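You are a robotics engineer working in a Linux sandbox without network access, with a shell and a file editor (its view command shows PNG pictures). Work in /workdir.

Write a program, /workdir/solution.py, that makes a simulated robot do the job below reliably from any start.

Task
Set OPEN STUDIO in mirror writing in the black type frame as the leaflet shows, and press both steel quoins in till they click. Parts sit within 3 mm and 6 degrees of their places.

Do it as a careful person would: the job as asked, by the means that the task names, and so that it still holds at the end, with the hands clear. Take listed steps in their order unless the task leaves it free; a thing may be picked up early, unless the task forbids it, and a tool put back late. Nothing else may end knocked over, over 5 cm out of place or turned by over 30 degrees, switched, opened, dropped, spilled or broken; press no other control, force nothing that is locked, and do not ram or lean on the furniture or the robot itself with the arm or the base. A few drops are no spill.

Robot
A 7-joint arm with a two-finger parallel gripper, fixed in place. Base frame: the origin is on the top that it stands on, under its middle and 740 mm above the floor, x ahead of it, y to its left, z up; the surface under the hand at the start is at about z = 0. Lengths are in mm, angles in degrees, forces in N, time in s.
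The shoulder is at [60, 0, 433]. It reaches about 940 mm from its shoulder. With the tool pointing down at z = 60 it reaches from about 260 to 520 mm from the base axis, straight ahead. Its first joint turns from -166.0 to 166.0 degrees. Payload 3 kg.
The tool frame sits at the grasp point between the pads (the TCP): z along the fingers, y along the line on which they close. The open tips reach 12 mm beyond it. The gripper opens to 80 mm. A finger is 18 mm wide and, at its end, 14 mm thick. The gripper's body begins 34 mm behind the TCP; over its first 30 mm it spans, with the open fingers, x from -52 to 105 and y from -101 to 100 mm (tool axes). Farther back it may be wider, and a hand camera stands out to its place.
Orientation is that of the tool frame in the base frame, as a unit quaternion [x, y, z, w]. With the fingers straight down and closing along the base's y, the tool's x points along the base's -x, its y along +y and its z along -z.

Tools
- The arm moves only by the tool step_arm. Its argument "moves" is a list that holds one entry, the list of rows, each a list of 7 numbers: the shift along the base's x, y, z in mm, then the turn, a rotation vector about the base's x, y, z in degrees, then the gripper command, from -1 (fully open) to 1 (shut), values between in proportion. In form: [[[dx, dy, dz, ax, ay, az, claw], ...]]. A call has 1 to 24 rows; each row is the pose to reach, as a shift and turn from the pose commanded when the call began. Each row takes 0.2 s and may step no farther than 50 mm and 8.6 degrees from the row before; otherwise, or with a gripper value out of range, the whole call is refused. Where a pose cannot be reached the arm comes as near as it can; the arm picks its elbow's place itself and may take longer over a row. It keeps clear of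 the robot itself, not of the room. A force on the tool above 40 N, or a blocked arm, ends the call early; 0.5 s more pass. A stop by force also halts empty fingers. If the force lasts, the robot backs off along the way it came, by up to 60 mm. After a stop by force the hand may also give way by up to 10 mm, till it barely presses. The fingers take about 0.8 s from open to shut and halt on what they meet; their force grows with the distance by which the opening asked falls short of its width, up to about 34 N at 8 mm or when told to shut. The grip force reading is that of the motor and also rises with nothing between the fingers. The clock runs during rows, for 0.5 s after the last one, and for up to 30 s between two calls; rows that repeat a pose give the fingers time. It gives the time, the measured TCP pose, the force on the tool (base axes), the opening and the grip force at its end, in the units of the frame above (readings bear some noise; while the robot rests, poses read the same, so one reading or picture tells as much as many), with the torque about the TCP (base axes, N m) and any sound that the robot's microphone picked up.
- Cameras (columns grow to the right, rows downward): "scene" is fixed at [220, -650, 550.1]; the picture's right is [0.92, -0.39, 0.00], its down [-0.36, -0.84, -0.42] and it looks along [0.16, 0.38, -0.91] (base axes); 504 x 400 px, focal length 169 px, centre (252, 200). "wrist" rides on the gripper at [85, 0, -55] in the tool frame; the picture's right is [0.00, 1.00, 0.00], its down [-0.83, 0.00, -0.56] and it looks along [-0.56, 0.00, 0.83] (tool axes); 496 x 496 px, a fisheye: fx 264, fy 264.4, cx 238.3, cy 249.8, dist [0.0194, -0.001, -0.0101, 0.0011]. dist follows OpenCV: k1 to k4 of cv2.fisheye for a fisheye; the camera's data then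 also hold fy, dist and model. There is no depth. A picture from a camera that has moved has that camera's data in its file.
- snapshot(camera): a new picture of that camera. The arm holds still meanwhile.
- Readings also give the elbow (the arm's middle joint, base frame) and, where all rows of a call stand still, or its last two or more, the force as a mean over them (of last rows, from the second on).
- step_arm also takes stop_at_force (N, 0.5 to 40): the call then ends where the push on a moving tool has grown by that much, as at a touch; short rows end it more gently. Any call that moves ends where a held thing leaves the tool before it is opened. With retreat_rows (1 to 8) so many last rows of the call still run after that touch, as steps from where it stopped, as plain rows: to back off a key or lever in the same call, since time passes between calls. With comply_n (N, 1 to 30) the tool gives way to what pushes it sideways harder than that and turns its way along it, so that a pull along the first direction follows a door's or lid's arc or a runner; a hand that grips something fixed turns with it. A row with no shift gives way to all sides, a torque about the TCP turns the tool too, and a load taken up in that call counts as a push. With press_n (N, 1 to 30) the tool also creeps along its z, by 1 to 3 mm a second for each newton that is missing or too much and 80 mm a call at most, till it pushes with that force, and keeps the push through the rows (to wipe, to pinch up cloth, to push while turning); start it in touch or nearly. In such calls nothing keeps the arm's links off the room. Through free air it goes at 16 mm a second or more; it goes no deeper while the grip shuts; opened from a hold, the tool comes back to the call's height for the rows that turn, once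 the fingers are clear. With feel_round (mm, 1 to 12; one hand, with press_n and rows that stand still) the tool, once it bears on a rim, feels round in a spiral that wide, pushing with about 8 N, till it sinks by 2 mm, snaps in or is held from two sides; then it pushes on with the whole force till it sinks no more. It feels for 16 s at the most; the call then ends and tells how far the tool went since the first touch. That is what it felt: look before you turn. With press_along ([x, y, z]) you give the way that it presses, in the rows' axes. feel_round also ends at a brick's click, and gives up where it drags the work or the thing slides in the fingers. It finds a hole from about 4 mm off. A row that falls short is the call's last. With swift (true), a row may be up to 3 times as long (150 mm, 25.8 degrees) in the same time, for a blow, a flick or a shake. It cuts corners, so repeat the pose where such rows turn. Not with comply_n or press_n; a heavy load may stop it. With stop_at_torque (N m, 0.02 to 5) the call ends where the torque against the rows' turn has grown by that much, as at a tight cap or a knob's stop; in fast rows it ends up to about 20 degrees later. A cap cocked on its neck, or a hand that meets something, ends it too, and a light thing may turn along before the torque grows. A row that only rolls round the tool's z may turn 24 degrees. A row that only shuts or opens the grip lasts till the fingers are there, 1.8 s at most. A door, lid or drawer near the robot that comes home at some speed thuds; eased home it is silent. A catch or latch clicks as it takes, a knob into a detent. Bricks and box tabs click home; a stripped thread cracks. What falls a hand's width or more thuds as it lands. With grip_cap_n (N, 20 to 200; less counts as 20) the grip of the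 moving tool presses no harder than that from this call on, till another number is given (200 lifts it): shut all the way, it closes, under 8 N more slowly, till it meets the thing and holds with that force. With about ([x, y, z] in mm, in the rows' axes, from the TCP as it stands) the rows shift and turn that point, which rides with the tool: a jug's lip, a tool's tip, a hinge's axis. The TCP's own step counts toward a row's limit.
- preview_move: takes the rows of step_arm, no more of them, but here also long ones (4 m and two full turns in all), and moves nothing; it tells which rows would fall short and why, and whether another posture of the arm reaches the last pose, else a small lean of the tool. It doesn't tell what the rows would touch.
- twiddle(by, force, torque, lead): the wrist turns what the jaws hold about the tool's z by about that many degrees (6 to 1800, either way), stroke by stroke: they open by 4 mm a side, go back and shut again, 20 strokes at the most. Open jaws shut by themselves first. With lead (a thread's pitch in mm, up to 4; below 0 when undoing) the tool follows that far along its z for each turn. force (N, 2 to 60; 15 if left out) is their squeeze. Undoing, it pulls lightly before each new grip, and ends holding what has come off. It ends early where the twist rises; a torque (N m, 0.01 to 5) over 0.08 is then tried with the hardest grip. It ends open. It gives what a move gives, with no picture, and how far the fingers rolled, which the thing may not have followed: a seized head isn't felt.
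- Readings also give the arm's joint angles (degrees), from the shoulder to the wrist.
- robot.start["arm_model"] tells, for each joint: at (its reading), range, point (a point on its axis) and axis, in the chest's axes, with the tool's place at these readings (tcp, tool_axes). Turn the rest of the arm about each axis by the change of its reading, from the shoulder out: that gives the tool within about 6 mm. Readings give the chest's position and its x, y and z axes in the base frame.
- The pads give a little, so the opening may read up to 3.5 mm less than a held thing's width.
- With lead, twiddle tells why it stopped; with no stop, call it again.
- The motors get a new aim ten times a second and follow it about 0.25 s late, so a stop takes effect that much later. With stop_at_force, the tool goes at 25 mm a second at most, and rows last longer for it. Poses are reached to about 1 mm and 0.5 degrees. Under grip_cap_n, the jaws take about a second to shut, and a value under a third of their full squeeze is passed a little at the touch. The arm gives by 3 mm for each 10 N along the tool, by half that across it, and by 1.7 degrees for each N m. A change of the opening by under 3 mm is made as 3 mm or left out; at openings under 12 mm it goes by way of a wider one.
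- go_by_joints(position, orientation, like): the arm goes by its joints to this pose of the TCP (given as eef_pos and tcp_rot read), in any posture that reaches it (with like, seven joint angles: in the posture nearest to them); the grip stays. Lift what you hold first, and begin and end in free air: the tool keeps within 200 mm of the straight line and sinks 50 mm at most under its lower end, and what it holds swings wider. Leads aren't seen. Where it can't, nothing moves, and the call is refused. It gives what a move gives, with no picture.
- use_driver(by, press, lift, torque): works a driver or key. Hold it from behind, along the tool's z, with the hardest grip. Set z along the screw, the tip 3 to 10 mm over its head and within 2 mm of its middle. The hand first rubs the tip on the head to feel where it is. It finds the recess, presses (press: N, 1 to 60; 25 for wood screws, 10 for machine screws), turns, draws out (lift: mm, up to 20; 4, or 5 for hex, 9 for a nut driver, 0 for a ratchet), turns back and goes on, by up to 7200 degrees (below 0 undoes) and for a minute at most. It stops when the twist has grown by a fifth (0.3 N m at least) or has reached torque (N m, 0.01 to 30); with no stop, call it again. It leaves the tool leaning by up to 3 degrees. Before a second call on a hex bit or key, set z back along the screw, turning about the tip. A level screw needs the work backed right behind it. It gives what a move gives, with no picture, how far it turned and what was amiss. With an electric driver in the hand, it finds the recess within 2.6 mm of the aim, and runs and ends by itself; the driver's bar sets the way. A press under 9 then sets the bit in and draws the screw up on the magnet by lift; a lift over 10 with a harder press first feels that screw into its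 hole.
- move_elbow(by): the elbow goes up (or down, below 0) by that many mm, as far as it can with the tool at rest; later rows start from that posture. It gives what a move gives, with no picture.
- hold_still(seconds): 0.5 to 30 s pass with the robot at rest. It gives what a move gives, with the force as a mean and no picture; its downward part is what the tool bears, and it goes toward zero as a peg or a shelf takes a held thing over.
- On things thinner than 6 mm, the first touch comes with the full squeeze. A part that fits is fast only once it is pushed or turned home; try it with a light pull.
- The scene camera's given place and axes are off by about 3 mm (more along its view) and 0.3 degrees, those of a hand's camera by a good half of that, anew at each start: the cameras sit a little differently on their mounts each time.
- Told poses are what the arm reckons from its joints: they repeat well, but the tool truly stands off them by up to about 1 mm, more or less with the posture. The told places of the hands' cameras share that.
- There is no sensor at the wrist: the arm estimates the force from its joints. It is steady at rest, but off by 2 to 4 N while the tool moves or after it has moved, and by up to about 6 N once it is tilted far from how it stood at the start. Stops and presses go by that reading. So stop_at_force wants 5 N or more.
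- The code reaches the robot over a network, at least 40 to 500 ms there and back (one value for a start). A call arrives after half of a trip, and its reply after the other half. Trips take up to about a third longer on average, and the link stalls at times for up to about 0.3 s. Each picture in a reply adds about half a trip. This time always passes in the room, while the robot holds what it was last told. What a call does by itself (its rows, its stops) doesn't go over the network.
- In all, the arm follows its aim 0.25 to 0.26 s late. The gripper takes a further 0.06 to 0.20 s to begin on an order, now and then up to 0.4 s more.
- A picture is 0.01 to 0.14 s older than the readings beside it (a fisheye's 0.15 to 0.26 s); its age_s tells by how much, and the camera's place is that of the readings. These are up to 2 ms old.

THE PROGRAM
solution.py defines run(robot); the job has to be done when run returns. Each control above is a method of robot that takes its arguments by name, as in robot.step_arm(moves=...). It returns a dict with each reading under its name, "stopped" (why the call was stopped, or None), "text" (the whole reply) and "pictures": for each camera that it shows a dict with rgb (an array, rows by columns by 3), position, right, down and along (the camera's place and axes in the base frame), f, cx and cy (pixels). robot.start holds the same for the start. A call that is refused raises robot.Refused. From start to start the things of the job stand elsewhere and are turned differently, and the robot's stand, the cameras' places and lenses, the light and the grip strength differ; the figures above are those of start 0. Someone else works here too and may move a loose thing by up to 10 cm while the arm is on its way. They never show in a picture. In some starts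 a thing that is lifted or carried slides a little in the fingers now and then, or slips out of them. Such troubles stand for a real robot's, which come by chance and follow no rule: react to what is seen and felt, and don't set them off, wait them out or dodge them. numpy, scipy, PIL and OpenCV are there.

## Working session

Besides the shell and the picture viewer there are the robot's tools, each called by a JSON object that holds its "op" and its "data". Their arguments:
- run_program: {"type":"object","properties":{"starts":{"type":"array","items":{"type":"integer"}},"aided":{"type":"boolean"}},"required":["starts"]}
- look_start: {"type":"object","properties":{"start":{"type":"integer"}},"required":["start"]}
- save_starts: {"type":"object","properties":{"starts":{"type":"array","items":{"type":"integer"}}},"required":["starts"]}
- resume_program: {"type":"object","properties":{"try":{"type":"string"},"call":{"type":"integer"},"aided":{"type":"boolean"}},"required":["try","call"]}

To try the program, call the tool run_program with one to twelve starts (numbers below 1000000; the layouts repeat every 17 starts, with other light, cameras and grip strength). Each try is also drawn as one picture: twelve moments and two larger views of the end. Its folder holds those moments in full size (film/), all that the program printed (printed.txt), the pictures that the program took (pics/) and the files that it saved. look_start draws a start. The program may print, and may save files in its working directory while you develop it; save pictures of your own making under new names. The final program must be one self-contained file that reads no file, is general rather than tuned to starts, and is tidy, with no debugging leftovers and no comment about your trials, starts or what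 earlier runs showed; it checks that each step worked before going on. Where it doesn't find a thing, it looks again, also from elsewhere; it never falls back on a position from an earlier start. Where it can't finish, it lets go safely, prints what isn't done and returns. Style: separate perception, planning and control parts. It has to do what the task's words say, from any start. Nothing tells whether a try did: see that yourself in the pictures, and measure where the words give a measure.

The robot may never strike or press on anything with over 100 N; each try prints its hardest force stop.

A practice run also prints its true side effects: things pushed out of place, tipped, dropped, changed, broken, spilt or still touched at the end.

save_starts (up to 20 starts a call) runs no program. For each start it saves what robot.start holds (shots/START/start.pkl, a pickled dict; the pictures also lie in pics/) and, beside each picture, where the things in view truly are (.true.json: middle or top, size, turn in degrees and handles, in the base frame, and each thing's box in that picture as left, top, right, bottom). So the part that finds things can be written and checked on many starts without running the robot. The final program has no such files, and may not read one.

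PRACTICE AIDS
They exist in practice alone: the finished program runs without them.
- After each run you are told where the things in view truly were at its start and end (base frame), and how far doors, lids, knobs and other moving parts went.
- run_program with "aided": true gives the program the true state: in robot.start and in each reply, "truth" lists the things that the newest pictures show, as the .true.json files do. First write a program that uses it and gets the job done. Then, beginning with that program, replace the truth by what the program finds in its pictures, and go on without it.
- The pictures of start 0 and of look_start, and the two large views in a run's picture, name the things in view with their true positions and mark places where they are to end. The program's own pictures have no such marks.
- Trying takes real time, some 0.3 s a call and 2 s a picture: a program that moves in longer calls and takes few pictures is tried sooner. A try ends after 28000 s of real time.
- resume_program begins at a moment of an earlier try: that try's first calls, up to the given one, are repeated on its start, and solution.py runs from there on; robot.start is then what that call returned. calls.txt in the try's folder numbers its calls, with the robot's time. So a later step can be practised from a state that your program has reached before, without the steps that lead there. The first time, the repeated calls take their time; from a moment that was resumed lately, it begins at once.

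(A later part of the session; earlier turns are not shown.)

```bash
cd /workdir; sed -n 88,305p src/b_perception.py
```

```text
    def rectangle(cls, span, z, polarity=EITHER, step=1.5):
        x0, x1, y0, y1 = span
        return cls.polygon([(x0, y1), (x1, y1), (x1, y0), (x0, y0)], z, polarity, step)

    @classmethod
    def join(cls, sets):
        return cls(*[np.concatenate(field) for field in zip(*[vars(e).values() for e in sets])])

    def where(self, keep):
        return Edges(*[field[keep] for field in vars(self).values()])

    def facing(self, eye):
        return np.sum(self.outward * (eye - self.points), 1) > 0

    def at(self, pose):
        turn = pose[:3, :3].T
        return Edges(apply(pose, self.points), self.along @ turn, self.outward @ turn,
                     self.polarity)


def box_edges(size, eye):
    """The edges of a wooden box as seen from the eye."""
    half, middle, axes = np.array(size) / 2, np.array([0, 0, size[2] / 2]), np.eye(3)
    lines = []
    for k, s, t in product(range(3), (-1, 1), (-1, 1)):
        a, b = s * axes[(k + 1) % 3], t * axes[(k + 2) % 3]
        centre = middle + (a + b) * half
        lit = [n @ unit(eye - centre) > 0.04 for n in (a, b)]
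        if any(lit):
            lines.append(Edges.line(centre - axes[k] * half, centre + axes[k] * half,
                                    b if lit[0] else a, WOODEN,
                                    size[k] / (40 if size[k] > 99 else 20)))
    return Edges.join(lines)


class Glyph:
    """The raised face of a type block."""
    SCALE, SPAN = 10, 60

    def __init__(self, width, outlines):
        self.half = np.array([width, BLOCK_DEPTH]) / 2
        polygons = [np.array([p.split(",") for p in text.split()], float) for text in outlines]
        self.rim = Edges.join([Edges.polygon(p, TYPE_HEIGHT, LIGHTER, 1.2) for p in polygons])
        self.mask = np.zeros((self.SCALE * self.SPAN,) * 2, np.uint8)
        cv2.fillPoly(self.mask, [self.cells(p) for p in polygons], 1)

    def cells(self, points):
        cells = np.round((points[..., :2] + self.SPAN / 2) * self.SCALE)
        return np.clip(cells, 0, self.SCALE * self.SPAN - 1).astype(np.int32)

    def covers(self, points):
        cells = self.cells(points)
        return self.mask[cells[..., 1], cells[..., 0]] > 0

    def shades(self, points, eye):
        """Whether the line of sight through each point passes through the relief."""
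        sight = (eye - points) / np.maximum(eye[2] - points[:, 2:], 1)
        return np.any([self.covers(points + sight * (z - points[:, 2:]))
                       for z in np.linspace(BODY_HEIGHT, TYPE_HEIGHT, 4)], 0)

    def edges(self, eye):
        """The border of the inked patch: the relief's foot on the near side, else its top."""
        rim = self.rim.at(np.eye(4))
        rim.points[rim.facing(eye), 2] = BODY_HEIGHT + 0.2
        beside = rim.points + 0.7 * rim.outward
        behind = eye + (beside - eye) * (BODY_HEIGHT - eye[2]) / (beside[:, 2:] - eye[2])
        rim.polarity = np.where((abs(behind[:, :2]) < self.half).all(1), LIGHTER, EITHER)
        return rim.where(~self.shades(rim.points + rim.outward, eye))


GLYPHS = {kind: Glyph(*block) for kind, block in TYPE.items()}
CLOSE_VIEW = 185.0   # nearer than this, the edges of a block's body show well


def part_shape(kind):
    """A function that gives the edges of a part for an eye in the part's own axes."""
    x, y, z = SIZE[kind]

    def block(eye):
        glyph = GLYPHS[kind]
        if np.linalg.norm(eye) > CLOSE_VIEW:
            return glyph.edges(eye)
        body = box_edges((x, y, BODY_HEIGHT), eye)
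        plain = ~glyph.shades(body.points - 1.5 * body.outward, eye)
        return Edges.join([glyph.edges(eye), body.where(plain)])

    def spacer(eye):
        return box_edges((x, y, z), eye)

    def quoin(eye):
        core = [Edges.line((2 - x / 2, s * QUOIN_CORE, z), (x / 2 - 2, s * QUOIN_CORE, z),
                           (0, s, 0), LIGHTER) for s in (-1, 1) if s * eye[1] > -25]
        top = Edges.rectangle((-x / 2, x / 2, -y / 2, y / 2), z - 0.3)
        return Edges.join([*core, top.where(abs(top.points[:, 1]) > 4)])

    return block if kind in TYPE else quoin if kind == QUOIN else spacer


def frame_shape(eye):
    (a, b), (c, d) = FRAME_OUTER, FRAME_INNER
    outer = Edges.rectangle((-a, a, -b, b), RAIL_TOP, LIGHTER, 3)
    inner = Edges.rectangle((-c, c, -d, d), RAIL_TOP - 1.5, DARKER, 5)
    return Edges.join([outer.where(~outer.facing(eye)), inner.where(inner.facing(eye)),
                       Edges.rectangle(LABEL, RAIL_TOP, DARKER)])


def tray_shape(eye):
    a, b = TRAY_HALF
    rim = Edges.rectangle((-a, a, -b, b), TRAY_RIM, LIGHTER, 6)
    rim.points[rim.facing(eye), 2] = 0
    return rim


def leaflet_shape(eye):
    return Edges.join([Edges.polygon(p, 0, LIGHTER, 3) for p in LEAFLET_PRINTS]).at(LEAFLET_FACE)


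def edge_axes(view, edges):
    """The pixels of edge points, and the ways along and out across them in the picture."""
    pixels = view.project(edges.points)
    along = unit(view.project(edges.points + 0.1 * edges.along) - pixels)
    normal = along[:, ::-1] * (-1, 1)
    outward = view.project(edges.points + 0.1 * edges.outward) - pixels
    return pixels, along, normal * np.where(np.sum(normal * outward, 1) < 0, -1, 1)[:, None]


def edge_contrast(inside, outside, polarity):
    """How strong an edge is, from the colours on its two sides. Warm counts as light, so that
    wood stands out even from ink that glares."""
    change = outside - inside
    wood = ramp((inside[..., 0] + 4) / (inside[..., 2] + 4), 1.05, 1.25)
    unsigned = np.sqrt(np.mean(change ** 2, -1)) * np.where(polarity == WOODEN, wood, 1)
    return np.where(abs(polarity) == 1, polarity * (change @ (0.8, 0.35, -0.25)), unsigned)


def find_edges(view, edges, reach):
    """Search across each edge, `reach` pixels either way. Gives the normals in the picture,
    how far along them the edges were found, and their contrast (0 where there is none)."""
    pixels, along, normal = edge_axes(view, edges)
    steps = np.arange(-round(2 * reach) - 3, round(2 * reach) + 4) / 2
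    across = pixels[:, None] + steps[:, None] * normal[:, None]
    profile = np.mean([view.colours(across + k * along[:, None]) for k in (-1, 0, 1)], 0)
    score = edge_contrast(profile[:, :-4], profile[:, 4:], edges.polarity[:, None])
    before, middle, after = score[:, :-2], score[:, 1:-1], score[:, 2:]
    peaks = np.where((middle >= before) & (middle >= after), np.maximum(middle, 0), 0)
    best = np.argmax(np.sqrt(peaks) * (1 - 0.4 * (steps[3:-3] / reach) ** 2), 1)
    a, b, c, peak = (field[np.arange(len(best)), best] for field in (before, middle, after, peaks))
    offset = steps[best + 3] + np.clip(0.25 * (a - c) / np.minimum(a - 2 * b + c, -1e-6), -0.5, 0.5)
    return normal, offset, peak


@dataclass
class Evidence:
    """Edge offsets in pixels, their weights, and their slopes by a shift and a turn of the
    thing and of the camera, each in its own axes."""
    offset: np.ndarray
    weight: np.ndarray
    by_pose: np.ndarray
    by_camera: np.ndarray
    seen: float

    @classmethod
    def join(cls, sets):
        *arrays, seen = zip(*[vars(evidence).values() for evidence in sets])
        return cls(*map(np.concatenate, arrays), max(seen))


def edges_in_view(view, shape, pose, hiders):
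    """The edges of a shape that the camera sees, and which share of them that is."""
    edges = shape(apply(inverse(pose), view.eye)).at(pose)
    shown = view.shows(edges.points, hiders)
    return edges.where(shown), shown.mean() if shown.sum() >= 8 else 0.0


def gather_evidence(view, shape, pose, hiders, reach):
    placed, seen = edges_in_view(view, shape, pose, hiders)
    if not seen:
        return None
    normal, offset, contrast = find_edges(view, placed, reach)
    pixels = view.project(placed.points)
    slope = np.column_stack([np.sum(normal * (view.project(placed.points + 0.1 * axis) - pixels), 1)
                             for axis in np.eye(3)]) / 0.1

    def slopes(frame):
        local = slope @ frame[:3, :3]
        return np.hstack([local, np.radians(np.cross(apply(inverse(frame), placed.points), local))])

    return Evidence(offset, np.clip((contrast - 6) / 20, 0, 1), slopes(pose), -slopes(view.pose),
                    seen)


def robust_step(slopes, offset, weight, pull, sigma, scale):
    """The least squares step on the offsets, with outliers weighed down and with a prior
    that asks for the step `pull`, give or take `sigma`."""
    step = np.zeros(slopes.shape[1])
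    for widen in (3, 2, 1, 1, 1):
        trust = weight / (1 + ((offset - slopes @ step) / (scale * widen)) ** 2) ** 2
        weighted = slopes.T * trust
        step = np.linalg.solve(weighted @ slopes + np.diag(sigma ** -2.0),
                               weighted @ offset + pull / sigma ** 2)
    return step


# How far a pose may be from its first guess, by its own x, y, z and the turns about them.
RESTING = np.array([5, 5, 0.3, 0.03, 0.03, 8])
ON_TABLE = np.array([10, 10, 0.05, 0.01, 0.01, 5])
FALLEN = np.array([4, 4, 4, 10, 10, 10])


@dataclass
class Fit:
    pose: np.ndarray
    support: float = 0.0   # how well the picture bears out the edges in view, both ways, 0 to 1
    agreeing: float = 0.0  # the share of the edges in view that it bears out
    seen: float = 0.0      # the share of the edges that is in view


def fit_pose(views, shape, guess, sigma=RESTING, hiders=Boxes(), reaches=(6, 4, 2.5, 1.5, 1.5)):
```

```bash
cd /workdir; cat src/c_bench.py src/d_planning.py
```

```text
# ======================================================================================
# Perception: what is known about the bench
# ======================================================================================

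@dataclass(eq=False)
class Part:
    kind: str
    pose: np.ndarray
    quality: float = 1.0
    seated: bool = False   # at its place, where only a clear shift counts
    failed: tuple = ()     # holds in which it could not be taken or set down

    def body(self):
        return solid(self.kind).at(self.pose)


class Bench:
    """Where the trays, the leaflet, the frame and the loose parts were last seen. `looks` counts
    for each of some `spots` how often it was in view; the fewer, the more it is worth a look."""

    def __init__(self, trays, leaflet, frame):
        self.trays, self.leaflet, self.frame = trays, leaflet, frame
        self.parts, self.last_seen = [], {}
        grid = product(range(-480, 481, 40), range(-280, 121, 40), [TYPE_HEIGHT])
        spots = apply(between(trays), list(grid))
        self.spots = spots[~STAND.grown(10).hide(np.array([0, 0, 3000]), spots)]
        off_tray = [abs(apply(inverse(tray), self.spots)[:, :2]).max(1) for tray in trays]
        self.looks = np.min(off_tray, 0) / 300

    def in_frame(self, point):
        return (abs(apply(inverse(self.frame), point)[:2]) < FRAME_INNER).all()

    def floor(self, point):
        """The height of the surface under a point."""
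        if self.in_frame(point):
            return BED
        on_tray = any((abs(apply(inverse(t), point)[:2]) < TRAY_HALF).all() for t in self.trays)
        return TRAY_FLOOR if on_tray else 0.0

    def bodies(self, without=None):
        return sum((part.body() for part in self.parts if part is not without), Boxes())

    def furniture(self):
        return STAND + BACKGROUND.at(self.leaflet)

    def obstacles(self, without=None):
        return (STAND.grown(4) + BACKGROUND.at(self.leaflet) + TABLE + TRAY_BODY.at(self.trays)
                + FRAME_BODY.at(self.frame) + self.bodies(without))

    def missing(self):
        return list(STOCK - Counter(part.kind for part in self.parts))

    def move_frame(self, pose):
        """Take a new pose of the frame; what lies in it goes along."""
        for part in self.parts:
            if self.in_frame(part.pose[:3, 3]):
                part.pose = pose @ inverse(self.frame) @ part.pose
        self.frame = pose

    def track_frame(self, view):
        """Refit the frame in a close view. Gives False if the view shows that it is not there."""
        hiders = self.furniture() + self.bodies()
        fit = fit_pose([view], frame_shape, self.frame, ON_TABLE, hiders)
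        if fit.support > 0.5:
            self.move_frame(fit.pose)
        return max(fit.support, fit.agreeing) > 0.5 or fit.seen < 0.25

    def judge(self, view, kind, guess, hiders, span):
        """A part fitted near a guess, and that fit."""
        fit = fit_part(view, kind, guess, hiders, span)
        pose = make_pose((*fit.pose[:2, 3], guess[2, 3]), yaw_of(fit.pose))
        return Part(kind, pose, fit.support * likeness(view, kind, fit.pose, hiders)), fit

    def review(self, view, focus=None):
        """Refit the part in focus and those that are close and well in view; look for those
        that are gone. Gives the parts that were where they had been."""
        confirmed, lost = [], []
        fixed = self.furniture() + FRAME_BODY.at(self.frame).grown(-1)
        for part in self.parts:
            slant = distance(part.pose, view.pose) / (view.eye[2] - TYPE_HEIGHT)
            if slant > 1.3 and part is not focus:
                continue
            hiders = fixed + self.bodies(without=part).grown(-1.5)
            seen = edges_in_view(view, part_shape(part.kind), part.pose, hiders)[1]
            if seen < (0.4 if part is focus else 0.6):
                continue
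            found, fit = self.judge(view, part.kind, part.pose, hiders, (4, 4, 0))
            if found.quality > 0.35 or (part is focus and fit.support > 0.65):
                if not part.seated or distance(found.pose, part.pose) > 4.5:
                    part.pose, part.seated = found.pose, False
                part.quality = max(found.quality, part.quality)
                confirmed.append(part)
            elif fit.support < 0.65 and seen > 0.6:
                lost.append(part)
        for part in lost:
            self.forget(part)
        if lost:
            self.discover(view, self.missing())
        return confirmed

    def locate_fallen(self, views, kind):
        """A missing part at any tilt near where it was last seen, or None."""
        hiders = self.furniture() + (FRAME_BODY.at(self.frame) + self.bodies()).grown(-1)
        solids = TABLE + FRAME_WALLS.at(self.frame) + self.bodies()

        def has_room(pose, slack):
            return not solid(kind).grown(-slack).at(pose).overlaps(solids).any()

        finds, guesses = [], guess_fallen(views, kind, self.last_seen[kind][:3, 3])
        for guess in islice((guess for guess in guesses if has_room(guess, 6)), 30):
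            good = [view for view in views if facing(view, guess)]
            fit = fit_pose(good, part_shape(kind), guess, FALLEN, hiders, (7, 5, 3, 2, 1.5, 1.5))
            if fit.seen > 0.5 and has_room(fit.pose, 3):
                alike = max(likeness(view, kind, fit.pose, hiders) for view in good)
                finds.append(Part(kind, fit.pose, fit.support * alike))
        return max((part for part in finds if part.quality > 0.4), default=None,
                   key=lambda part: part.quality)

    def rests(self, pose):
        """Whether a part at this pose stands on the surface under it."""
        return (pose[2, 2] > np.cos(np.radians(5))
                and abs(pose[2, 3] - self.floor(pose[:3, 3])) < 2.5)

    def settled(self, pose):
        """The upright pose on the surface under a pose."""
        return make_pose((*pose[:2, 3], self.floor(pose[:3, 3])), yaw_of(pose))

    def forget(self, part):
        """Drop a part that is not where it was; unless that is old news, search from there on."""
        self.parts.remove(part)
        if part.kind not in self.last_seen or distance(self.last_seen[part.kind], part.pose) > 20:
            away = np.hypot(*(self.spots - part.pose[:3, 3])[:, :2].T)
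            self.looks = np.where(away < 150, away / 150 - 1, self.looks)
        self.last_seen[part.kind] = part.pose

    def next_spot(self):
        """The spot that is most worth a look."""
        index = np.argmin(self.looks)
        self.looks[index] += 1
        return self.spots[index]

    def discover(self, view, kinds):
        """Look for parts of these kinds all over a view; better finds replace worse ones."""
        finds, hiders = [], self.furniture()
        self.looks += np.all([view.shows(self.spots + (x, y, 0), hiders)
                              for x, y in product((-30, 30), repeat=2)], 0) & (
            np.hypot(*(self.spots - view.eye)[:, :2].T) < view.eye[2])
        for kind, top in guess_parts(view, kinds, hiders):
            point = top[:3, 3]
            for _ in range(2):
                floor = self.floor(point)
                point = view.eye + (top[:3, 3] - view.eye) * (
                    (floor + min(SIZE[kind][2], 21.5) - view.eye[2]) / (top[2, 3] - view.eye[2]))
            for flip in (0, 180) if kind in NEARLY_REVERSIBLE else (0,):
                guess = make_pose((*point[:2], floor), yaw_of(top) + flip)
                span = (24, 7, 0) if kind in SPACERS else (4, 4, 0)
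                part, fit = self.judge(view, kind, guess, hiders, span)
                if kind in NEARLY_REVERSIBLE:   # in doubt, it lies the way it did, or the tray does
                    turn = yaw_of(part.pose) - yaw_of(self.last_seen.get(kind, self.trays[0]))
                    part.quality += NEARLY_REVERSIBLE[kind] * (abs(wrap(turn)) < 90)
                if part.quality > 0.55 and fit.seen > 0.8:
                    finds.append(part)
        known, self.parts = self.parts, []
        for part in sorted(known + finds, key=lambda part: -part.quality):
            core = part.body().grown(-2.5)
            others = self.bodies() + FRAME_WALLS.at(self.frame)
            if part.kind in self.missing() and not core.overlaps(others).any():
                self.parts.append(part)


# ======================================================================================
# Planning: reach and routes
# ======================================================================================

WRIST_BACK, WRIST_OFFSET = 207.0, 88.0   # from the TCP back to the wrist, and sideways to its joint
ARM_SPAN = (208.0, 708.0)                # from the shoulder to that joint
UPPER_ARM, FOREARM, FOREARM_CRANK = 326.6, 392.8, 12.1
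LEAST_BEND = -30.0                       # between the forearm and the tool
TWIST_MIDDLE, TWIST_RANGE = -45.0, 170.0   # the last joint, helped by the elbow near its ends
# Room to spare: a plan has some, so that it outlasts a closer look; a guarded move needs less.
ROOMY, PLANNED, SNUG, TIGHT = 7.0, 1.2, 0.0, -1.5


def tool_pose(position, heading=0.0, lean=0.0):
    """Fingers down. At heading 0 they close along y, with the camera at -x; a lean turns the
    hand about the line of closing, camera side down."""
    return make_pose(position, heading) @ turned((0, -lean, 0)) @ np.diag([-1.0, 1, -1, 1])


def lean_of(pose):
    """The angle between the fingers and straight down."""
    return np.degrees(np.arctan2(np.hypot(*pose[:2, 2]), -pose[2, 2]))


def wrist_of(poses):
    return poses[..., :3, 3] - WRIST_BACK * poses[..., :3, 2] - SHOULDER


def bearing_of(poses):
    wrist = wrist_of(poses)
    return np.degrees(np.arctan2(wrist[..., 1], wrist[..., 0]))


def twist_of(poses):
    """About how far the last joint stands from the middle of its range."""
    heading = np.degrees(np.arctan2(-poses[..., 0, 1], poses[..., 1, 1]))
    return wrap(bearing_of(poses) - heading - TWIST_MIDDLE)


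def in_reach(poses, spare=0.0):
    """Whether the arm reaches each pose, with `spare` mm and twice as many degrees to spare.
    With nothing to spare, the wrist may have to turn over."""
    wrist, along = wrist_of(poses), poses[..., :3, 2]
    level = unit(wrist * (1, 1, 0))
    ahead = np.sum(level * along, -1)
    joint = wrist - WRIST_OFFSET * unit(level - along * ahead[..., None])
    span = np.linalg.norm(joint, axis=-1)
    cosine = (span ** 2 + FOREARM ** 2 - UPPER_ARM ** 2) / (2 * span * FOREARM)
    bend = np.degrees(np.arcsin(joint[..., 2] / span) - np.arccos(np.clip(cosine, -1, 1))
                      - np.arctan2(along[..., 2], ahead)) - FOREARM_CRANK
    return ((span > ARM_SPAN[0] + spare) & (span < ARM_SPAN[1] - spare)
            & (abs(twist_of(poses)) < TWIST_RANGE - 2 * spare)
            & ((bend > LEAST_BEND) | (spare <= 0)))


def strain(pose):
    """A cost for a last joint that is near an end of its range."""
    return 10 * max(0.0, abs(twist_of(pose)) - 145)


def effort(start, end):
    """A cost for going from one pose to another."""
    return (np.linalg.norm(end[:3, 3] - start[:3, 3]) + abs(twist_of(end) - twist_of(start))
            + strain(end))


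def glide(start, end, step, turn=7.5):
    """Evenly spaced poses on the straight way to `end`, turning within the last joint's range."""
    swing = wrap(bearing_of(end) - bearing_of(start)) - (twist_of(end) - twist_of(start))
    tip = rotvec_of(inverse(make_pose(yaw=swing) @ start) @ end)
    shift = end[:3, 3] - start[:3, 3]
    count = int(max(np.linalg.norm(shift) / step, (abs(swing) + np.linalg.norm(tip)) / turn)) + 1
    shares = np.arange(1, count + 1)[:, None] / count
    poses = np.tile(np.eye(4), (count, 1, 1))
    poses[:, :3, 3] = start[:3, 3] + shares * shift
    poses[:, :3, :3] = (Rotation.from_rotvec(shares * (0, 0, swing), degrees=True).as_matrix()
                        @ start[:3, :3]
                        @ Rotation.from_rotvec(shares * tip, degrees=True).as_matrix())
    return poses


@cache
def hand_boxes(opening, spare):
    return (PALM + CAMERA_BODY).grown(2 + spare) + finger_boxes(opening).grown(0.4 + spare / 2)


def clear(poses, opening, obstacles, spare, load=Boxes()):
    """Whether the arm reaches all these poses with hand and load (in the tool's axes) touching
    nothing, with that much room to spare."""
    poses, body = np.reshape(poses, (-1, 4, 4)), hand_boxes(opening, spare) + load
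    return in_reach(poses, spare).all() and fits(poses, body, obstacles)


def fits(poses, body, obstacles):
    return not body.at(poses).overlaps(obstacles).any()


def routes(start, end, opening, load, obstacles):
    """Free routes as lists of corners, the best first: straight if that will do, else stepping
    aside or up at either end. The long leg keeps a wider berth than those steps."""
    close, wide = hand_boxes(opening, TIGHT - 1) + load, hand_boxes(opening, ROOMY) + load.grown(3)
    slack = next((slack for slack in (10, 25, 50) if in_reach(start, 5 - slack)), 100)

    def free(a, b, body):
        poses = glide(a, b, 10, 5)
        return in_reach(poses, -slack).all() and fits(poses, body, obstacles)

    if free(start, end, close if effort(start, end) < 25 else wide):
        yield [end]
    asides = [np.zeros(2)] + [reach * make_pose(yaw=yaw)[:2, 0]
                              for reach in (30, 80, 160) for yaw in range(0, 360, 45)]
    for climb in (0, 25, 80, 160):
        level = max(start[2, 3], end[2, 3]) + climb
        firsts, lasts = ([step for step in (make_pose((*aside, level - pose[2, 3])) @ pose
                                            for aside in asides)
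                          if in_reach(step) and fits(step, wide, obstacles)
                          and free(pose, step, close)]
                         for pose in (start, end))
        pairs = sorted(product(firsts, lasts), key=lambda pair: distance(start, pair[0])
                       + distance(*pair) + distance(pair[1], end))
        for first, last in pairs:
            if free(first, last, wide):
                yield [first, last, end]
                break


def polar_pose(bearing, reach, height, twist):
    """An upright tool pose at some bearing and reach from the shoulder."""
    position = apply(make_pose(SHOULDER, bearing), (reach, 0, height - SHOULDER[2]))
    return tool_pose(position, bearing - TWIST_MIDDLE - twist)


def lookouts(current):
    """High tool poses from which the hand camera looks outward, the nearest first."""
    middle = 0.7 * bearing_of(current)
    return [polar_pose(bearing, 440, 400, -TWIST_MIDDLE)
            for bearing in sorted(range(-100, 101, 40), key=lambda bearing: abs(bearing - middle))]


def havens(current, goal, obstacles):
    """Pairs of tool poses with wide room all round, between which the arm can change its
    posture: one low enough for a wrist that is turned over, and one turned as the goal is."""
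    pairs = [(polar_pose(bearing_of(current) + swing, reach, height, twist_of(current) + turn),
              polar_pose(bearing_of(current) + swing, reach, 230, twist_of(goal)))
             for swing, reach, height, turn
             in product(range(-60, 61, 20), (330, 380), (130, 170), (0, -30, 30))]
    return sorted((pair for pair in pairs if fits(pair, hand_boxes(FULL_OPENING, 90), obstacles)),
                  key=lambda pair: effort(current, pair[0]))


def plain_posture(pose):
    """Rough joint angles for a pose, with the elbow up and the wrist the right way round."""
    return [float(bearing_of(pose)), 0, 0, 150, 0, 30, float(TWIST_MIDDLE + twist_of(pose))]


def viewpoints(point, height, current):
    """Tool poses from which the hand camera looks down on a point, the best first."""
    poses = [tool_pose((point[0] + x, point[1] + y, height), heading)
             for x, y, heading in product(*[(0, -60, 60, -130, 130)] * 2, range(0, 360, 30))]
    around = np.array([(point[0] + x, point[1] + y, 10) for x, y in product((-25, 25), repeat=2)])

    def cost(pose):
        middle = apply(pose, CAMERA_OFFSET - (0.3 * height, 0, 0))
        hidden = STAND.hide(apply(pose, CAMERA_OFFSET), around).sum()
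        return 3 * np.hypot(*(middle - point)[:2]) + 250 * hidden + effort(current, pose) / 2

    return sorted((pose for pose in poses if in_reach(pose)), key=cost)
```

```bash
cd /workdir; cat src/e_planning.py src/f_control.py
```

```text
# ======================================================================================
# Planning: places, grips, landings and pushes
# ======================================================================================

HOVER, CARRY, NEAR = 45.0, 38.0, 29.0   # heights over the work: to look, to carry, to slow down
RELEASE = 6.0                           # how far the fingers open to let go
LOWEST_CAMERA = 22.0                    # how far the hand can lean its camera toward the table


@dataclass(eq=False)
class Place:
    """Where a part belongs, in the frame's axes. It is let go one of `setbacks` behind that,
    where the fingers have room, and one of `drops` above the bed. The last block of a line has
    `play` between its neighbour and the rail. The other fields record the work done there."""
    kind: str
    home: np.ndarray
    setbacks: tuple
    drops: tuple = (0,)
    play: float = 0.0
    steps: int = 0
    pushed: int = 0
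    bumps: int = 0
    locked: bool = False
    trouble: object = None


def lay_out():
    """All places in the leaflet's order, each line packed to the right and to the far rail."""
    places, y = [], FRAME_INNER[1]
    for letters, spacer in LINES:
        x = FRAME_INNER[0]
        for kind in letters:
            home = make_pose((x - SIZE[kind][0] / 2, y - BLOCK_DEPTH / 2, BED))
            places.append(Place(kind, home, (19, 25, 31, 36) if spacer == NARROW else (19, 21, 23)))
            x -= SIZE[kind][0]
        places[-1].play = x + FRAME_INNER[0]
        places[-1].setbacks += (46, 52, 58) if spacer == NARROW else ()
        y -= BLOCK_DEPTH + SIZE[spacer][1]
        home = make_pose((0, y + SIZE[spacer][1] / 2, BED))
        places.append(Place(spacer, home, (24, 32, 40, 48)) if spacer == NARROW else
                      Place(spacer, home, (2.5,), drops=(12.6, 14, 16)))
    middle = (y - FRAME_INNER[1]) / 2
    return places + [Place(QUOIN, make_pose((x, middle, BED)), (0.7, 0.7, -0.1, 1.5))
                     for x in (QUOIN_X, -QUOIN_X)]


def misplacement(bench, part, place):
    """How far a part lies from a place, along the frame's axes, and by how much it is turned."""
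    error = inverse(bench.frame @ place.home) @ part.pose
    return error[:3, 3], wrap(yaw_of(error), 180 if part.kind in REVERSIBLE else 360)


def is_home(bench, part, place):
    """Whether a part lies at a place. Until it has been pushed twice, it must lie very near."""
    (x, y, z), turn = misplacement(bench, part, place)
    slack = 4.0 if place.kind == QUOIN else (1.0, 1.5, 2.6)[min(place.pushed, 2)]
    return (part.kind == place.kind and abs(x + place.play / 2) < 3 and -slack < y < 4
            and abs(z) < 3 and abs(turn) < 4)


def is_done(bench, place):
    return (any(is_home(bench, part, place) for part in bench.parts)
            and (place.locked or place.kind != QUOIN))


def seat(bench, place):
    """Take the part that lies at a finished place to lie just so."""
    for part in bench.parts:
        if is_done(bench, place) and is_home(bench, part, place):
            flip = 180 * round(yaw_of(inverse(bench.frame) @ part.pose) / 180)
            part.pose = bench.frame @ place.home @ make_pose((-place.play / 2, 0, 0), flip)
            part.seated = True


def lined_up(bench, part, place):
    """Whether a part lies behind its place so that a push may bring it there."""
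    (x, y, z), turn = misplacement(bench, part, place)
    return (place.kind != QUOIN and place.pushed < 3 and abs(z) < 2 and abs(turn) < 8
            and -max(place.setbacks) - 6 < y < 4 and -3 < x + place.play / 2 < 4)


def part_for(bench, place, places):
    """The part to go on with for a place: one that is in the frame, else from the left first."""
    spare = [part for part in bench.parts if part.kind == place.kind
             and not any(is_home(bench, part, other) for other in places if other is not place)]
    return min(spare, default=None, key=lambda part: (not bench.in_frame(part.pose[:3, 3]),
                                                      distance(part.pose, bench.trays[0])))


@dataclass
class Grip:
    """`hold` is the tool's pose in the part's axes, `closing` the axis that the fingers close
    along. Closing from `opening` draws the part by `drag` along the tool's y and turns it by
    `skew`. A leaning hand comes and goes straight from above or, if `slanting`, along its axis."""
    hold: np.ndarray
    closing: int
    width: float
    opening: float
    drag: float
    skew: float
    slanting: bool
    cost: float

    def at(self, pose):
        return pose @ make_pose(yaw=self.skew) @ self.hold @ make_pose((0, self.drag, 0))

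    def above(self, pose, height):
        at = self.at(pose)
        way = at[:3, 2] / at[2, 2] if self.slanting else np.array([0, 0, 1])
        return make_pose(height * way) @ at


def fingertip_pose(point, heading, lean):
    """The tool's pose with the fingertips over a point and their lowest edge at its height."""
    tilt = np.radians(abs(lean))
    pose = tool_pose(point, heading, lean)
    pose[:3, 3] += (*(-6 * pose[:2, 2]), FINGER_TIP * np.cos(tilt) + FINGER_HALF * np.sin(tilt))
    return pose


def setting_axis(kind):
    """The axis across which a part is held in the frame, where the fingers have room."""
    return 0 if kind == QUOIN else 1


@cache
def grips(kind, for_setting):
    """Ways to take a part, the plainest first. For setting it, the hand is upright and the
    fingers close where the frame has room for them."""
    size = SIZE[kind]
    heights = {3.5: 0, 8: 80, 12: 400} if kind in TYPE else {3.5: 0, 8: 80}
    if for_setting:
        axes, leans, skews = [setting_axis(kind)], (0, -15, 15, -30, 30), [0]
        heights = {WIDE: {11: 0}, QUOIN: {8: 0}}.get(kind, heights)
        shifts = (-3.5, 3.5) if kind == "I" else (0,)
    else:
        axes = [axis for axis in (0, 1) if size[axis] < 60]
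        leans, skews = (0, -15, 15, -30, -38, -44, -49), (0, -18, 18, -32, 32, -42, 42)
        shifts = (0, -30, 30) if kind in SPACERS else (0,)
    found = []
    for axis, side, lean, height, shift, skew, drag, play in product(
            axes, (0, 180), leans, heights, shifts, skews, (0, -6, 6, -12, 12), (7, 3)):
        slant = np.radians(abs(skew))
        span = size[axis] / np.cos(slant) + 2 * FINGER_HALF * np.tan(slant)
        on_faces = span * np.sin(slant) + 2 * FINGER_HALF * np.cos(slant) < size[1 - axis]
        opening = span + 2 * (abs(drag) + play)
        if opening <= FULL_OPENING and (not skew or on_faces and not drag):
            hold = fingertip_pose((shift, 0, height), side + 90 * (1 - axis), lean)
            cost = ((25 if for_setting else 8) * abs(lean) + heights[height] + 5 * abs(shift)
                    + 25 * abs(drag) + 25 * abs(skew) - 50 * play)
            found += [Grip(hold, axis, size[axis], opening, drag, skew, slanting, cost + slanting)
                      for slanting in {False, lean != 0}]
    return sorted(found, key=lambda grip: grip.cost)


def column(pose, height):
    """Poses on the way straight up from a pose."""
    return np.array([raised(pose, z) for z in np.linspace(0, height, 4)])


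def load_boxes(kind, hold):
    """A held part in the tool's axes, just clear of the surface that it stands on."""
    return solid(kind).at(inverse(hold) @ make_pose((0, 0, 0.8)))


def can_take(kind, pose, grip, obstacles, spare):
    way = np.array([grip.above(pose, height) for height in np.linspace(0, HOVER, 7)])
    return (clear(way, grip.opening, obstacles, spare)
            and clear(way, grip.width, obstacles, min(spare, SNUG), load_boxes(kind, grip.hold)))


def landing_way(place, setback, drop):
    """The way down to the bed, as x and z from the place. A block comes down beside its
    neighbour and slides up to it. The last of a line first does so above the rail, to make room,
    and sinks through the middle of its gap; from far behind, it lines up on the rail instead."""
    if place.kind not in TYPE:
        return [(0, NEAR), (0, drop)]
    middle = -place.play / 2
    if not place.play:
        return [(-4, NEAR), (-4, 1), (0.3, 1), (0, 0)]
    if setback > BLOCK_DEPTH:
        return [(2, NEAR), (2, 1), (-place.play - 0.3, 1), (middle - 0.3, 0)]
    return [(-4, NEAR), (-4, 16), (0.3, 16), (middle, 16), (middle, 1), (0, 1), (middle / 3, 0)]


def pushes(bench, part, place, shift):
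    """Pairs of tool poses at which the shut fingers begin and end the push of a part that lies
    at `shift` from its place; those with the most room, or none."""
    obstacles, goal = bench.obstacles(without=part), bench.frame @ place.home
    tips = RAIL_TOP - BED + 1.5 if part.kind in TYPE else 8
    back = -SIZE[part.kind][1] / 2
    ways = [[goal @ fingertip_pose((shift[0], y + back - behind, tips), heading, lean)
             for y in (shift[1] - 2, 0.5)]
            for behind, headings, leans in ((FINGER_HALF, (90, 270), [0]),
                                            (FINGER_THICKNESS, (0, 180), (0, -15, 15, -30, 30)))
            for heading, lean in product(headings, leans)]
    for spare in (PLANNED, SNUG, TIGHT):
        free = [(start, end) for start, end in ways
                if clear(column(start, NEAR), 0, obstacles, spare)
                and clear(make_pose(-2.5 * goal[:3, 1]) @ end, 0, obstacles, min(spare, SNUG))]
        if free:
            break
    return free


def usable_setbacks(bench, part, place):
    """The setbacks from which a part can be pushed on to its place; after a bump, the next
    one comes first."""
    usable = [setback for setback in place.setbacks if place.kind == QUOIN
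              or pushes(bench, part, place, (-place.play / 2, -setback))]
    return list(np.roll(usable, -place.bumps))


def find_landing(bench, obstacles, place, hold, setbacks, spares):
    """Tool poses that set down a part held so, as near its place as the hand has room, or None."""
    closing, centred = setting_axis(place.kind), hold.copy()
    centred[closing, 3] = 0   # the pads centre a part; a seen offset is the arm's own error
    for drop, spare, setback in product(place.drops, spares, setbacks):
        way = [bench.frame @ place.home @ make_pose((x, -setback, z))
               for x, z in landing_way(place, setback, drop)]
        if clear(column(way[-1] @ centred, CARRY - drop), SIZE[place.kind][closing] + RELEASE,
                 obstacles, spare):
            return [pose @ hold for pose in way]
    return None


def holds_at_place(kind, hold):
    """The same hold with the part's axes either way round, where that makes no difference."""
    return [make_pose(yaw=yaw) @ hold for yaw in ((0, 180) if kind in REVERSIBLE else (0,))]


def landing_grips(bench, part, place):
    """The grips with which a part can be set down for a place, each with its tool poses there."""
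    obstacles, setbacks = bench.obstacles(without=part), usable_setbacks(bench, part, place)
    candidates = grips(part.kind, for_setting=True)
    holds = {grip.hold.tobytes(): grip.hold for grip in candidates}
    for spare in (PLANNED, SNUG):
        landings = {key: [way[-1] for either in holds_at_place(part.kind, hold) if
                          (way := find_landing(bench, obstacles, place, either, setbacks, [spare]))]
                    for key, hold in holds.items()}
        if any(landings.values()):
            break
    return [(grip, poses) for grip in candidates if (poses := landings[grip.hold.tobytes()])]


def setting_grips(kind, pose, landings, obstacles, current, spare):
    """Those of the landing grips that take a part at `pose`, the best first."""
    def cost(option):
        grip, poses = option
        at = grip.at(pose)
        return grip.cost + effort(current, at) / 3 + min(effort(at, landing) for landing in poses)

    return (grip for grip, _ in sorted(landings, key=cost)
            if can_take(kind, pose, grip, obstacles, spare))


def direct_grips(bench, part, place, current):
    """Grips that take a part where it lies and can set it at its place, the best first."""
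    return setting_grips(part.kind, part.pose, landing_grips(bench, part, place),
                         bench.obstacles(without=part), current, PLANNED)


def fetching_grips(bench, part):
    """Any grips that take a part, the plainest first."""
    obstacles = bench.obstacles(without=part)
    ranked = sorted(grips(part.kind, for_setting=False),
                    key=lambda grip: grip.cost + strain(grip.at(part.pose)))
    return (grip for spare, grip in product((PLANNED, SNUG, TIGHT), ranked)
            if can_take(part.kind, part.pose, grip, obstacles, spare))


def rescuing_grips(bench, part):
    """Grips that take a part which lies askew and can stand it upright again, the best first."""
    size, obstacles, found = SIZE[part.kind], bench.obstacles(without=part), []
    shifts = (0, -30, 30) if part.kind in SPACERS else (0, -8, 8)
    for axis, side, lean, back, shift, play in product((0, 1), (0, 180), range(-45, 61, 5),
                                                       (0, 4, 8, 12), shifts, (7, 4)):
        middle = np.array([shift * axis, shift * (1 - axis), size[2] / 2])
        hold = tool_pose(middle, side + 90 * (1 - axis), lean) @ make_pose((0, 0, -back))
        at, opening = part.pose @ hold, size[axis] + 2 * play
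        teeter = max(0, lean - LOWEST_CAMERA) / np.degrees(np.arctan2(size[1 - axis], size[2]))
        cost = (lean_of(at) ** 2 / 4 + strain(at) + 1500 * teeter ** 2 + 3 * abs(lean) + 20 * back
                + 800 * abs(shift) / size[1 - axis] - 50 * play)
        if opening <= FULL_OPENING:
            found.append(Grip(hold, axis, size[axis], opening, 0, 0, False, cost))
    found.sort(key=lambda grip: grip.cost)
    return (grip for spare, grip in product((PLANNED, TIGHT), found)
            if clear(column(grip.at(part.pose), HOVER), grip.opening, obstacles, spare)
            and fits(raised(toppling_hold(part.kind, grip), -1), hand_boxes(0, PLANNED), TABLE))


def toppling_hold(kind, grip):
    """The tool's pose in the axes of the upright part at which to let it go. Where the hand
    cannot lean that far, the part is left on an edge, from which it topples onto its foot."""
    toward = unit(grip.hold[:3, 0] * (1, 1, 0))
    excess = max(0.0, np.degrees(np.arcsin(-grip.hold[2, 0])) - LOWEST_CAMERA)
    edge = make_pose(-toward * SIZE[kind] / 2)
    return edge @ turned(excess * np.cross(toward, (0, 0, 1))) @ inverse(edge) @ grip.hold


def untried_first(part, options):
    """Grips in their order, but those last that have already failed on this part."""
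    def failures(grip):
        return sum(np.array_equal(grip.hold, hold) for hold in part.failed)

    return sorted(islice(options, 30), key=failures) if part.failed else options


def free_spots(bench, kind, obstacles, step, margin):
    """Poses on the trays, `step` apart, at which a part has a margin all round."""
    spots = range(-90, 91, step)
    poses = np.array([tray @ make_pose((x, y, TRAY_FLOOR), yaw)
                      for tray, x, y, yaw in product(bench.trays, spots, spots, range(0, 360, 30))])
    room = solid(kind).at(make_pose((0, 0, 1))).grown((margin, margin, 0))
    return poses[~room.at(poses).overlaps(obstacles)]


def resting_poses(bench, part, hold, width, place, current):
    """Free poses on the trays to put a held part down at, the nearest first. With a place, first
    come those from which it can well be set there."""
    obstacles = bench.obstacles(without=part)
    landings = [option for option in landing_grips(bench, part, place)
                if not option[0].drag] if place else []
    demands = [(30, 10, ROOMY), (30, 10, 2 * PLANNED), (15, 5, 2 * PLANNED)] if landings else []
    for step, margin, spare in demands + [(30, 10, None), (15, 3, None)]:
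        spots = free_spots(bench, part.kind, obstacles, step, margin)
        for pose in sorted(spots, key=lambda pose: effort(current, pose @ hold)):
            if clear(column(pose @ hold, CARRY), width + RELEASE, obstacles, PLANNED) and (
                    spare is None
                    or any(setting_grips(part.kind, pose, landings, obstacles, current, spare))):
                yield pose


def presses(bench, part, current):
    """Tool poses at which the shut fingers touch the middle of a quoin's top, the best first."""
    tops = [part.pose @ fingertip_pose((0, 0, SIZE[QUOIN][2]), heading, lean)
            for heading, lean in product(range(0, 360, 45), (0, -10, 10))]
    tops.sort(key=lambda top: effort(current, top) + 25 * lean_of(top))
    obstacles = bench.obstacles(without=part)
    return (top for spare, top in product((PLANNED, TIGHT), tops)
            if clear(column(raised(top, -1), NEAR), 0, obstacles, spare))


# ======================================================================================
# Control: the arm
# ======================================================================================

class Trouble(Exception):
    """A step did not work."""


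class Missing(Trouble):
    """A part is nowhere to be seen."""


class Arm:
    """Moves the tool along poses and keeps the latest readings. The rows of a call count from
    the commanded pose, `aim`; the joints stick a little, so the measured one scatters about it."""
    ROWS = 20

    def __init__(self, robot):
        self.robot = robot
        self.mount, self.gain = np.zeros(6), np.ones(3)
        self.clicked, self.pose = False, None
        self.read(robot.start)
        self.aim, self.claw = self.pose, -1.0

    def read(self, reply):
        self.reply, self.came_from = reply, self.pose
        self.pose = make_pose(reply["eef_pos"])
        self.pose[:3, :3] = Rotation.from_quat(reply["tcp_rot"]).as_matrix()
        self.opening = reply["gripper_width"]
        self.clicked |= any(sound in str(reply.get("heard")) for sound in ("snap", "click"))

    def rows(self, poses):
        turns = rotvec_of(poses[:, :3, :3] @ self.aim[:3, :3].T)
        for before, turn in zip(turns, turns[1:]):   # keep the sense of a turn beyond a half
            if np.linalg.norm(turn - before) > 180:
                turn -= 360 * unit(turn)
        claws = np.full((len(poses), 1), self.claw)
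        return [np.hstack([poses[:, :3, 3] - self.aim[:3, 3], turns, claws]).tolist()]

    def follow(self, poses, **guard):
        """Go through poses that lie a row apart. Gives whether the arm came through."""
        for first in range(0, len(poses), self.ROWS):
            chunk = np.array(poses[first:first + self.ROWS])
            self.read(self.robot.step_arm(moves=self.rows(chunk), **guard))
            error = inverse(chunk[-1]) @ self.pose
            if (self.reply["stopped"] or np.linalg.norm(error[:3, 3]) > 5
                    or np.linalg.norm(rotvec_of(error)) > 1.5):
                self.aim = self.pose
                return False
            trust = 0.25 if np.linalg.norm(chunk[-1, :3, 3] - self.aim[:3, 3]) > 10 else 0.0
            self.aim = chunk[-1] @ turned(trust * rotvec_of(error), trust * error[:3, 3])
        return True

    def legs(self, corners, step, turn=7.5):
        return [glide(a, b, step, turn) for a, b in zip([self.aim, *corners], corners)]

    def move(self, *corners, step=40, **guard):
        """Go straight from corner to corner, with a short rest at each."""
        return self.follow([pose for leg in self.legs(corners, step) for pose in (*leg, leg[-1])],
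                           **guard)

    def can_follow(self, corners):
        rows = self.rows(np.concatenate(self.legs(corners, 400, 100)))
        return not self.robot.preview_move(moves=rows).get("would fall short")

    def raise_elbow(self):
        """Turning the tool swings the elbow aside; bring it back over the line of the arm."""
        bearing = make_pose(SHOULDER, bearing_of(self.pose))
        if abs(apply(inverse(bearing), self.reply["elbow"])[1]) > 25:
            self.read(self.robot.move_elbow(by=300))

    def contorted(self):
        """Whether the upper arm or the forearm has rolled over, as a long turn may make it."""
        return max(abs(self.reply["joint angles"][joint]) for joint in (2, 4)) > 115

    def change_posture(self, pose):
        """Swing by the joints to a pose in the plain posture, if the arm can."""
        with suppress(self.robot.Refused):
            self.read(self.robot.go_by_joints(
                position=pose[:3, 3].tolist(), like=plain_posture(pose),
                orientation=Rotation.from_matrix(pose[:3, :3]).as_quat().tolist()))
            self.aim = self.pose

    def set_opening(self, opening):
        self.claw = float(np.clip(1 - 2 * opening / FULL_OPENING, -1, 1))
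        self.follow([self.aim] * 2)

    def look(self, spare=0.0):
        """A picture from the hand camera. The hand is masked, but for `spare` mm at the pads."""
        picture = self.robot.snapshot(camera="wrist")["pictures"]["wrist"]
        hand = (PALM + finger_boxes(self.opening + 2 * spare)).grown(1.5).at(self.pose)
        return View(picture, self.mount, hand, self.gain)
```

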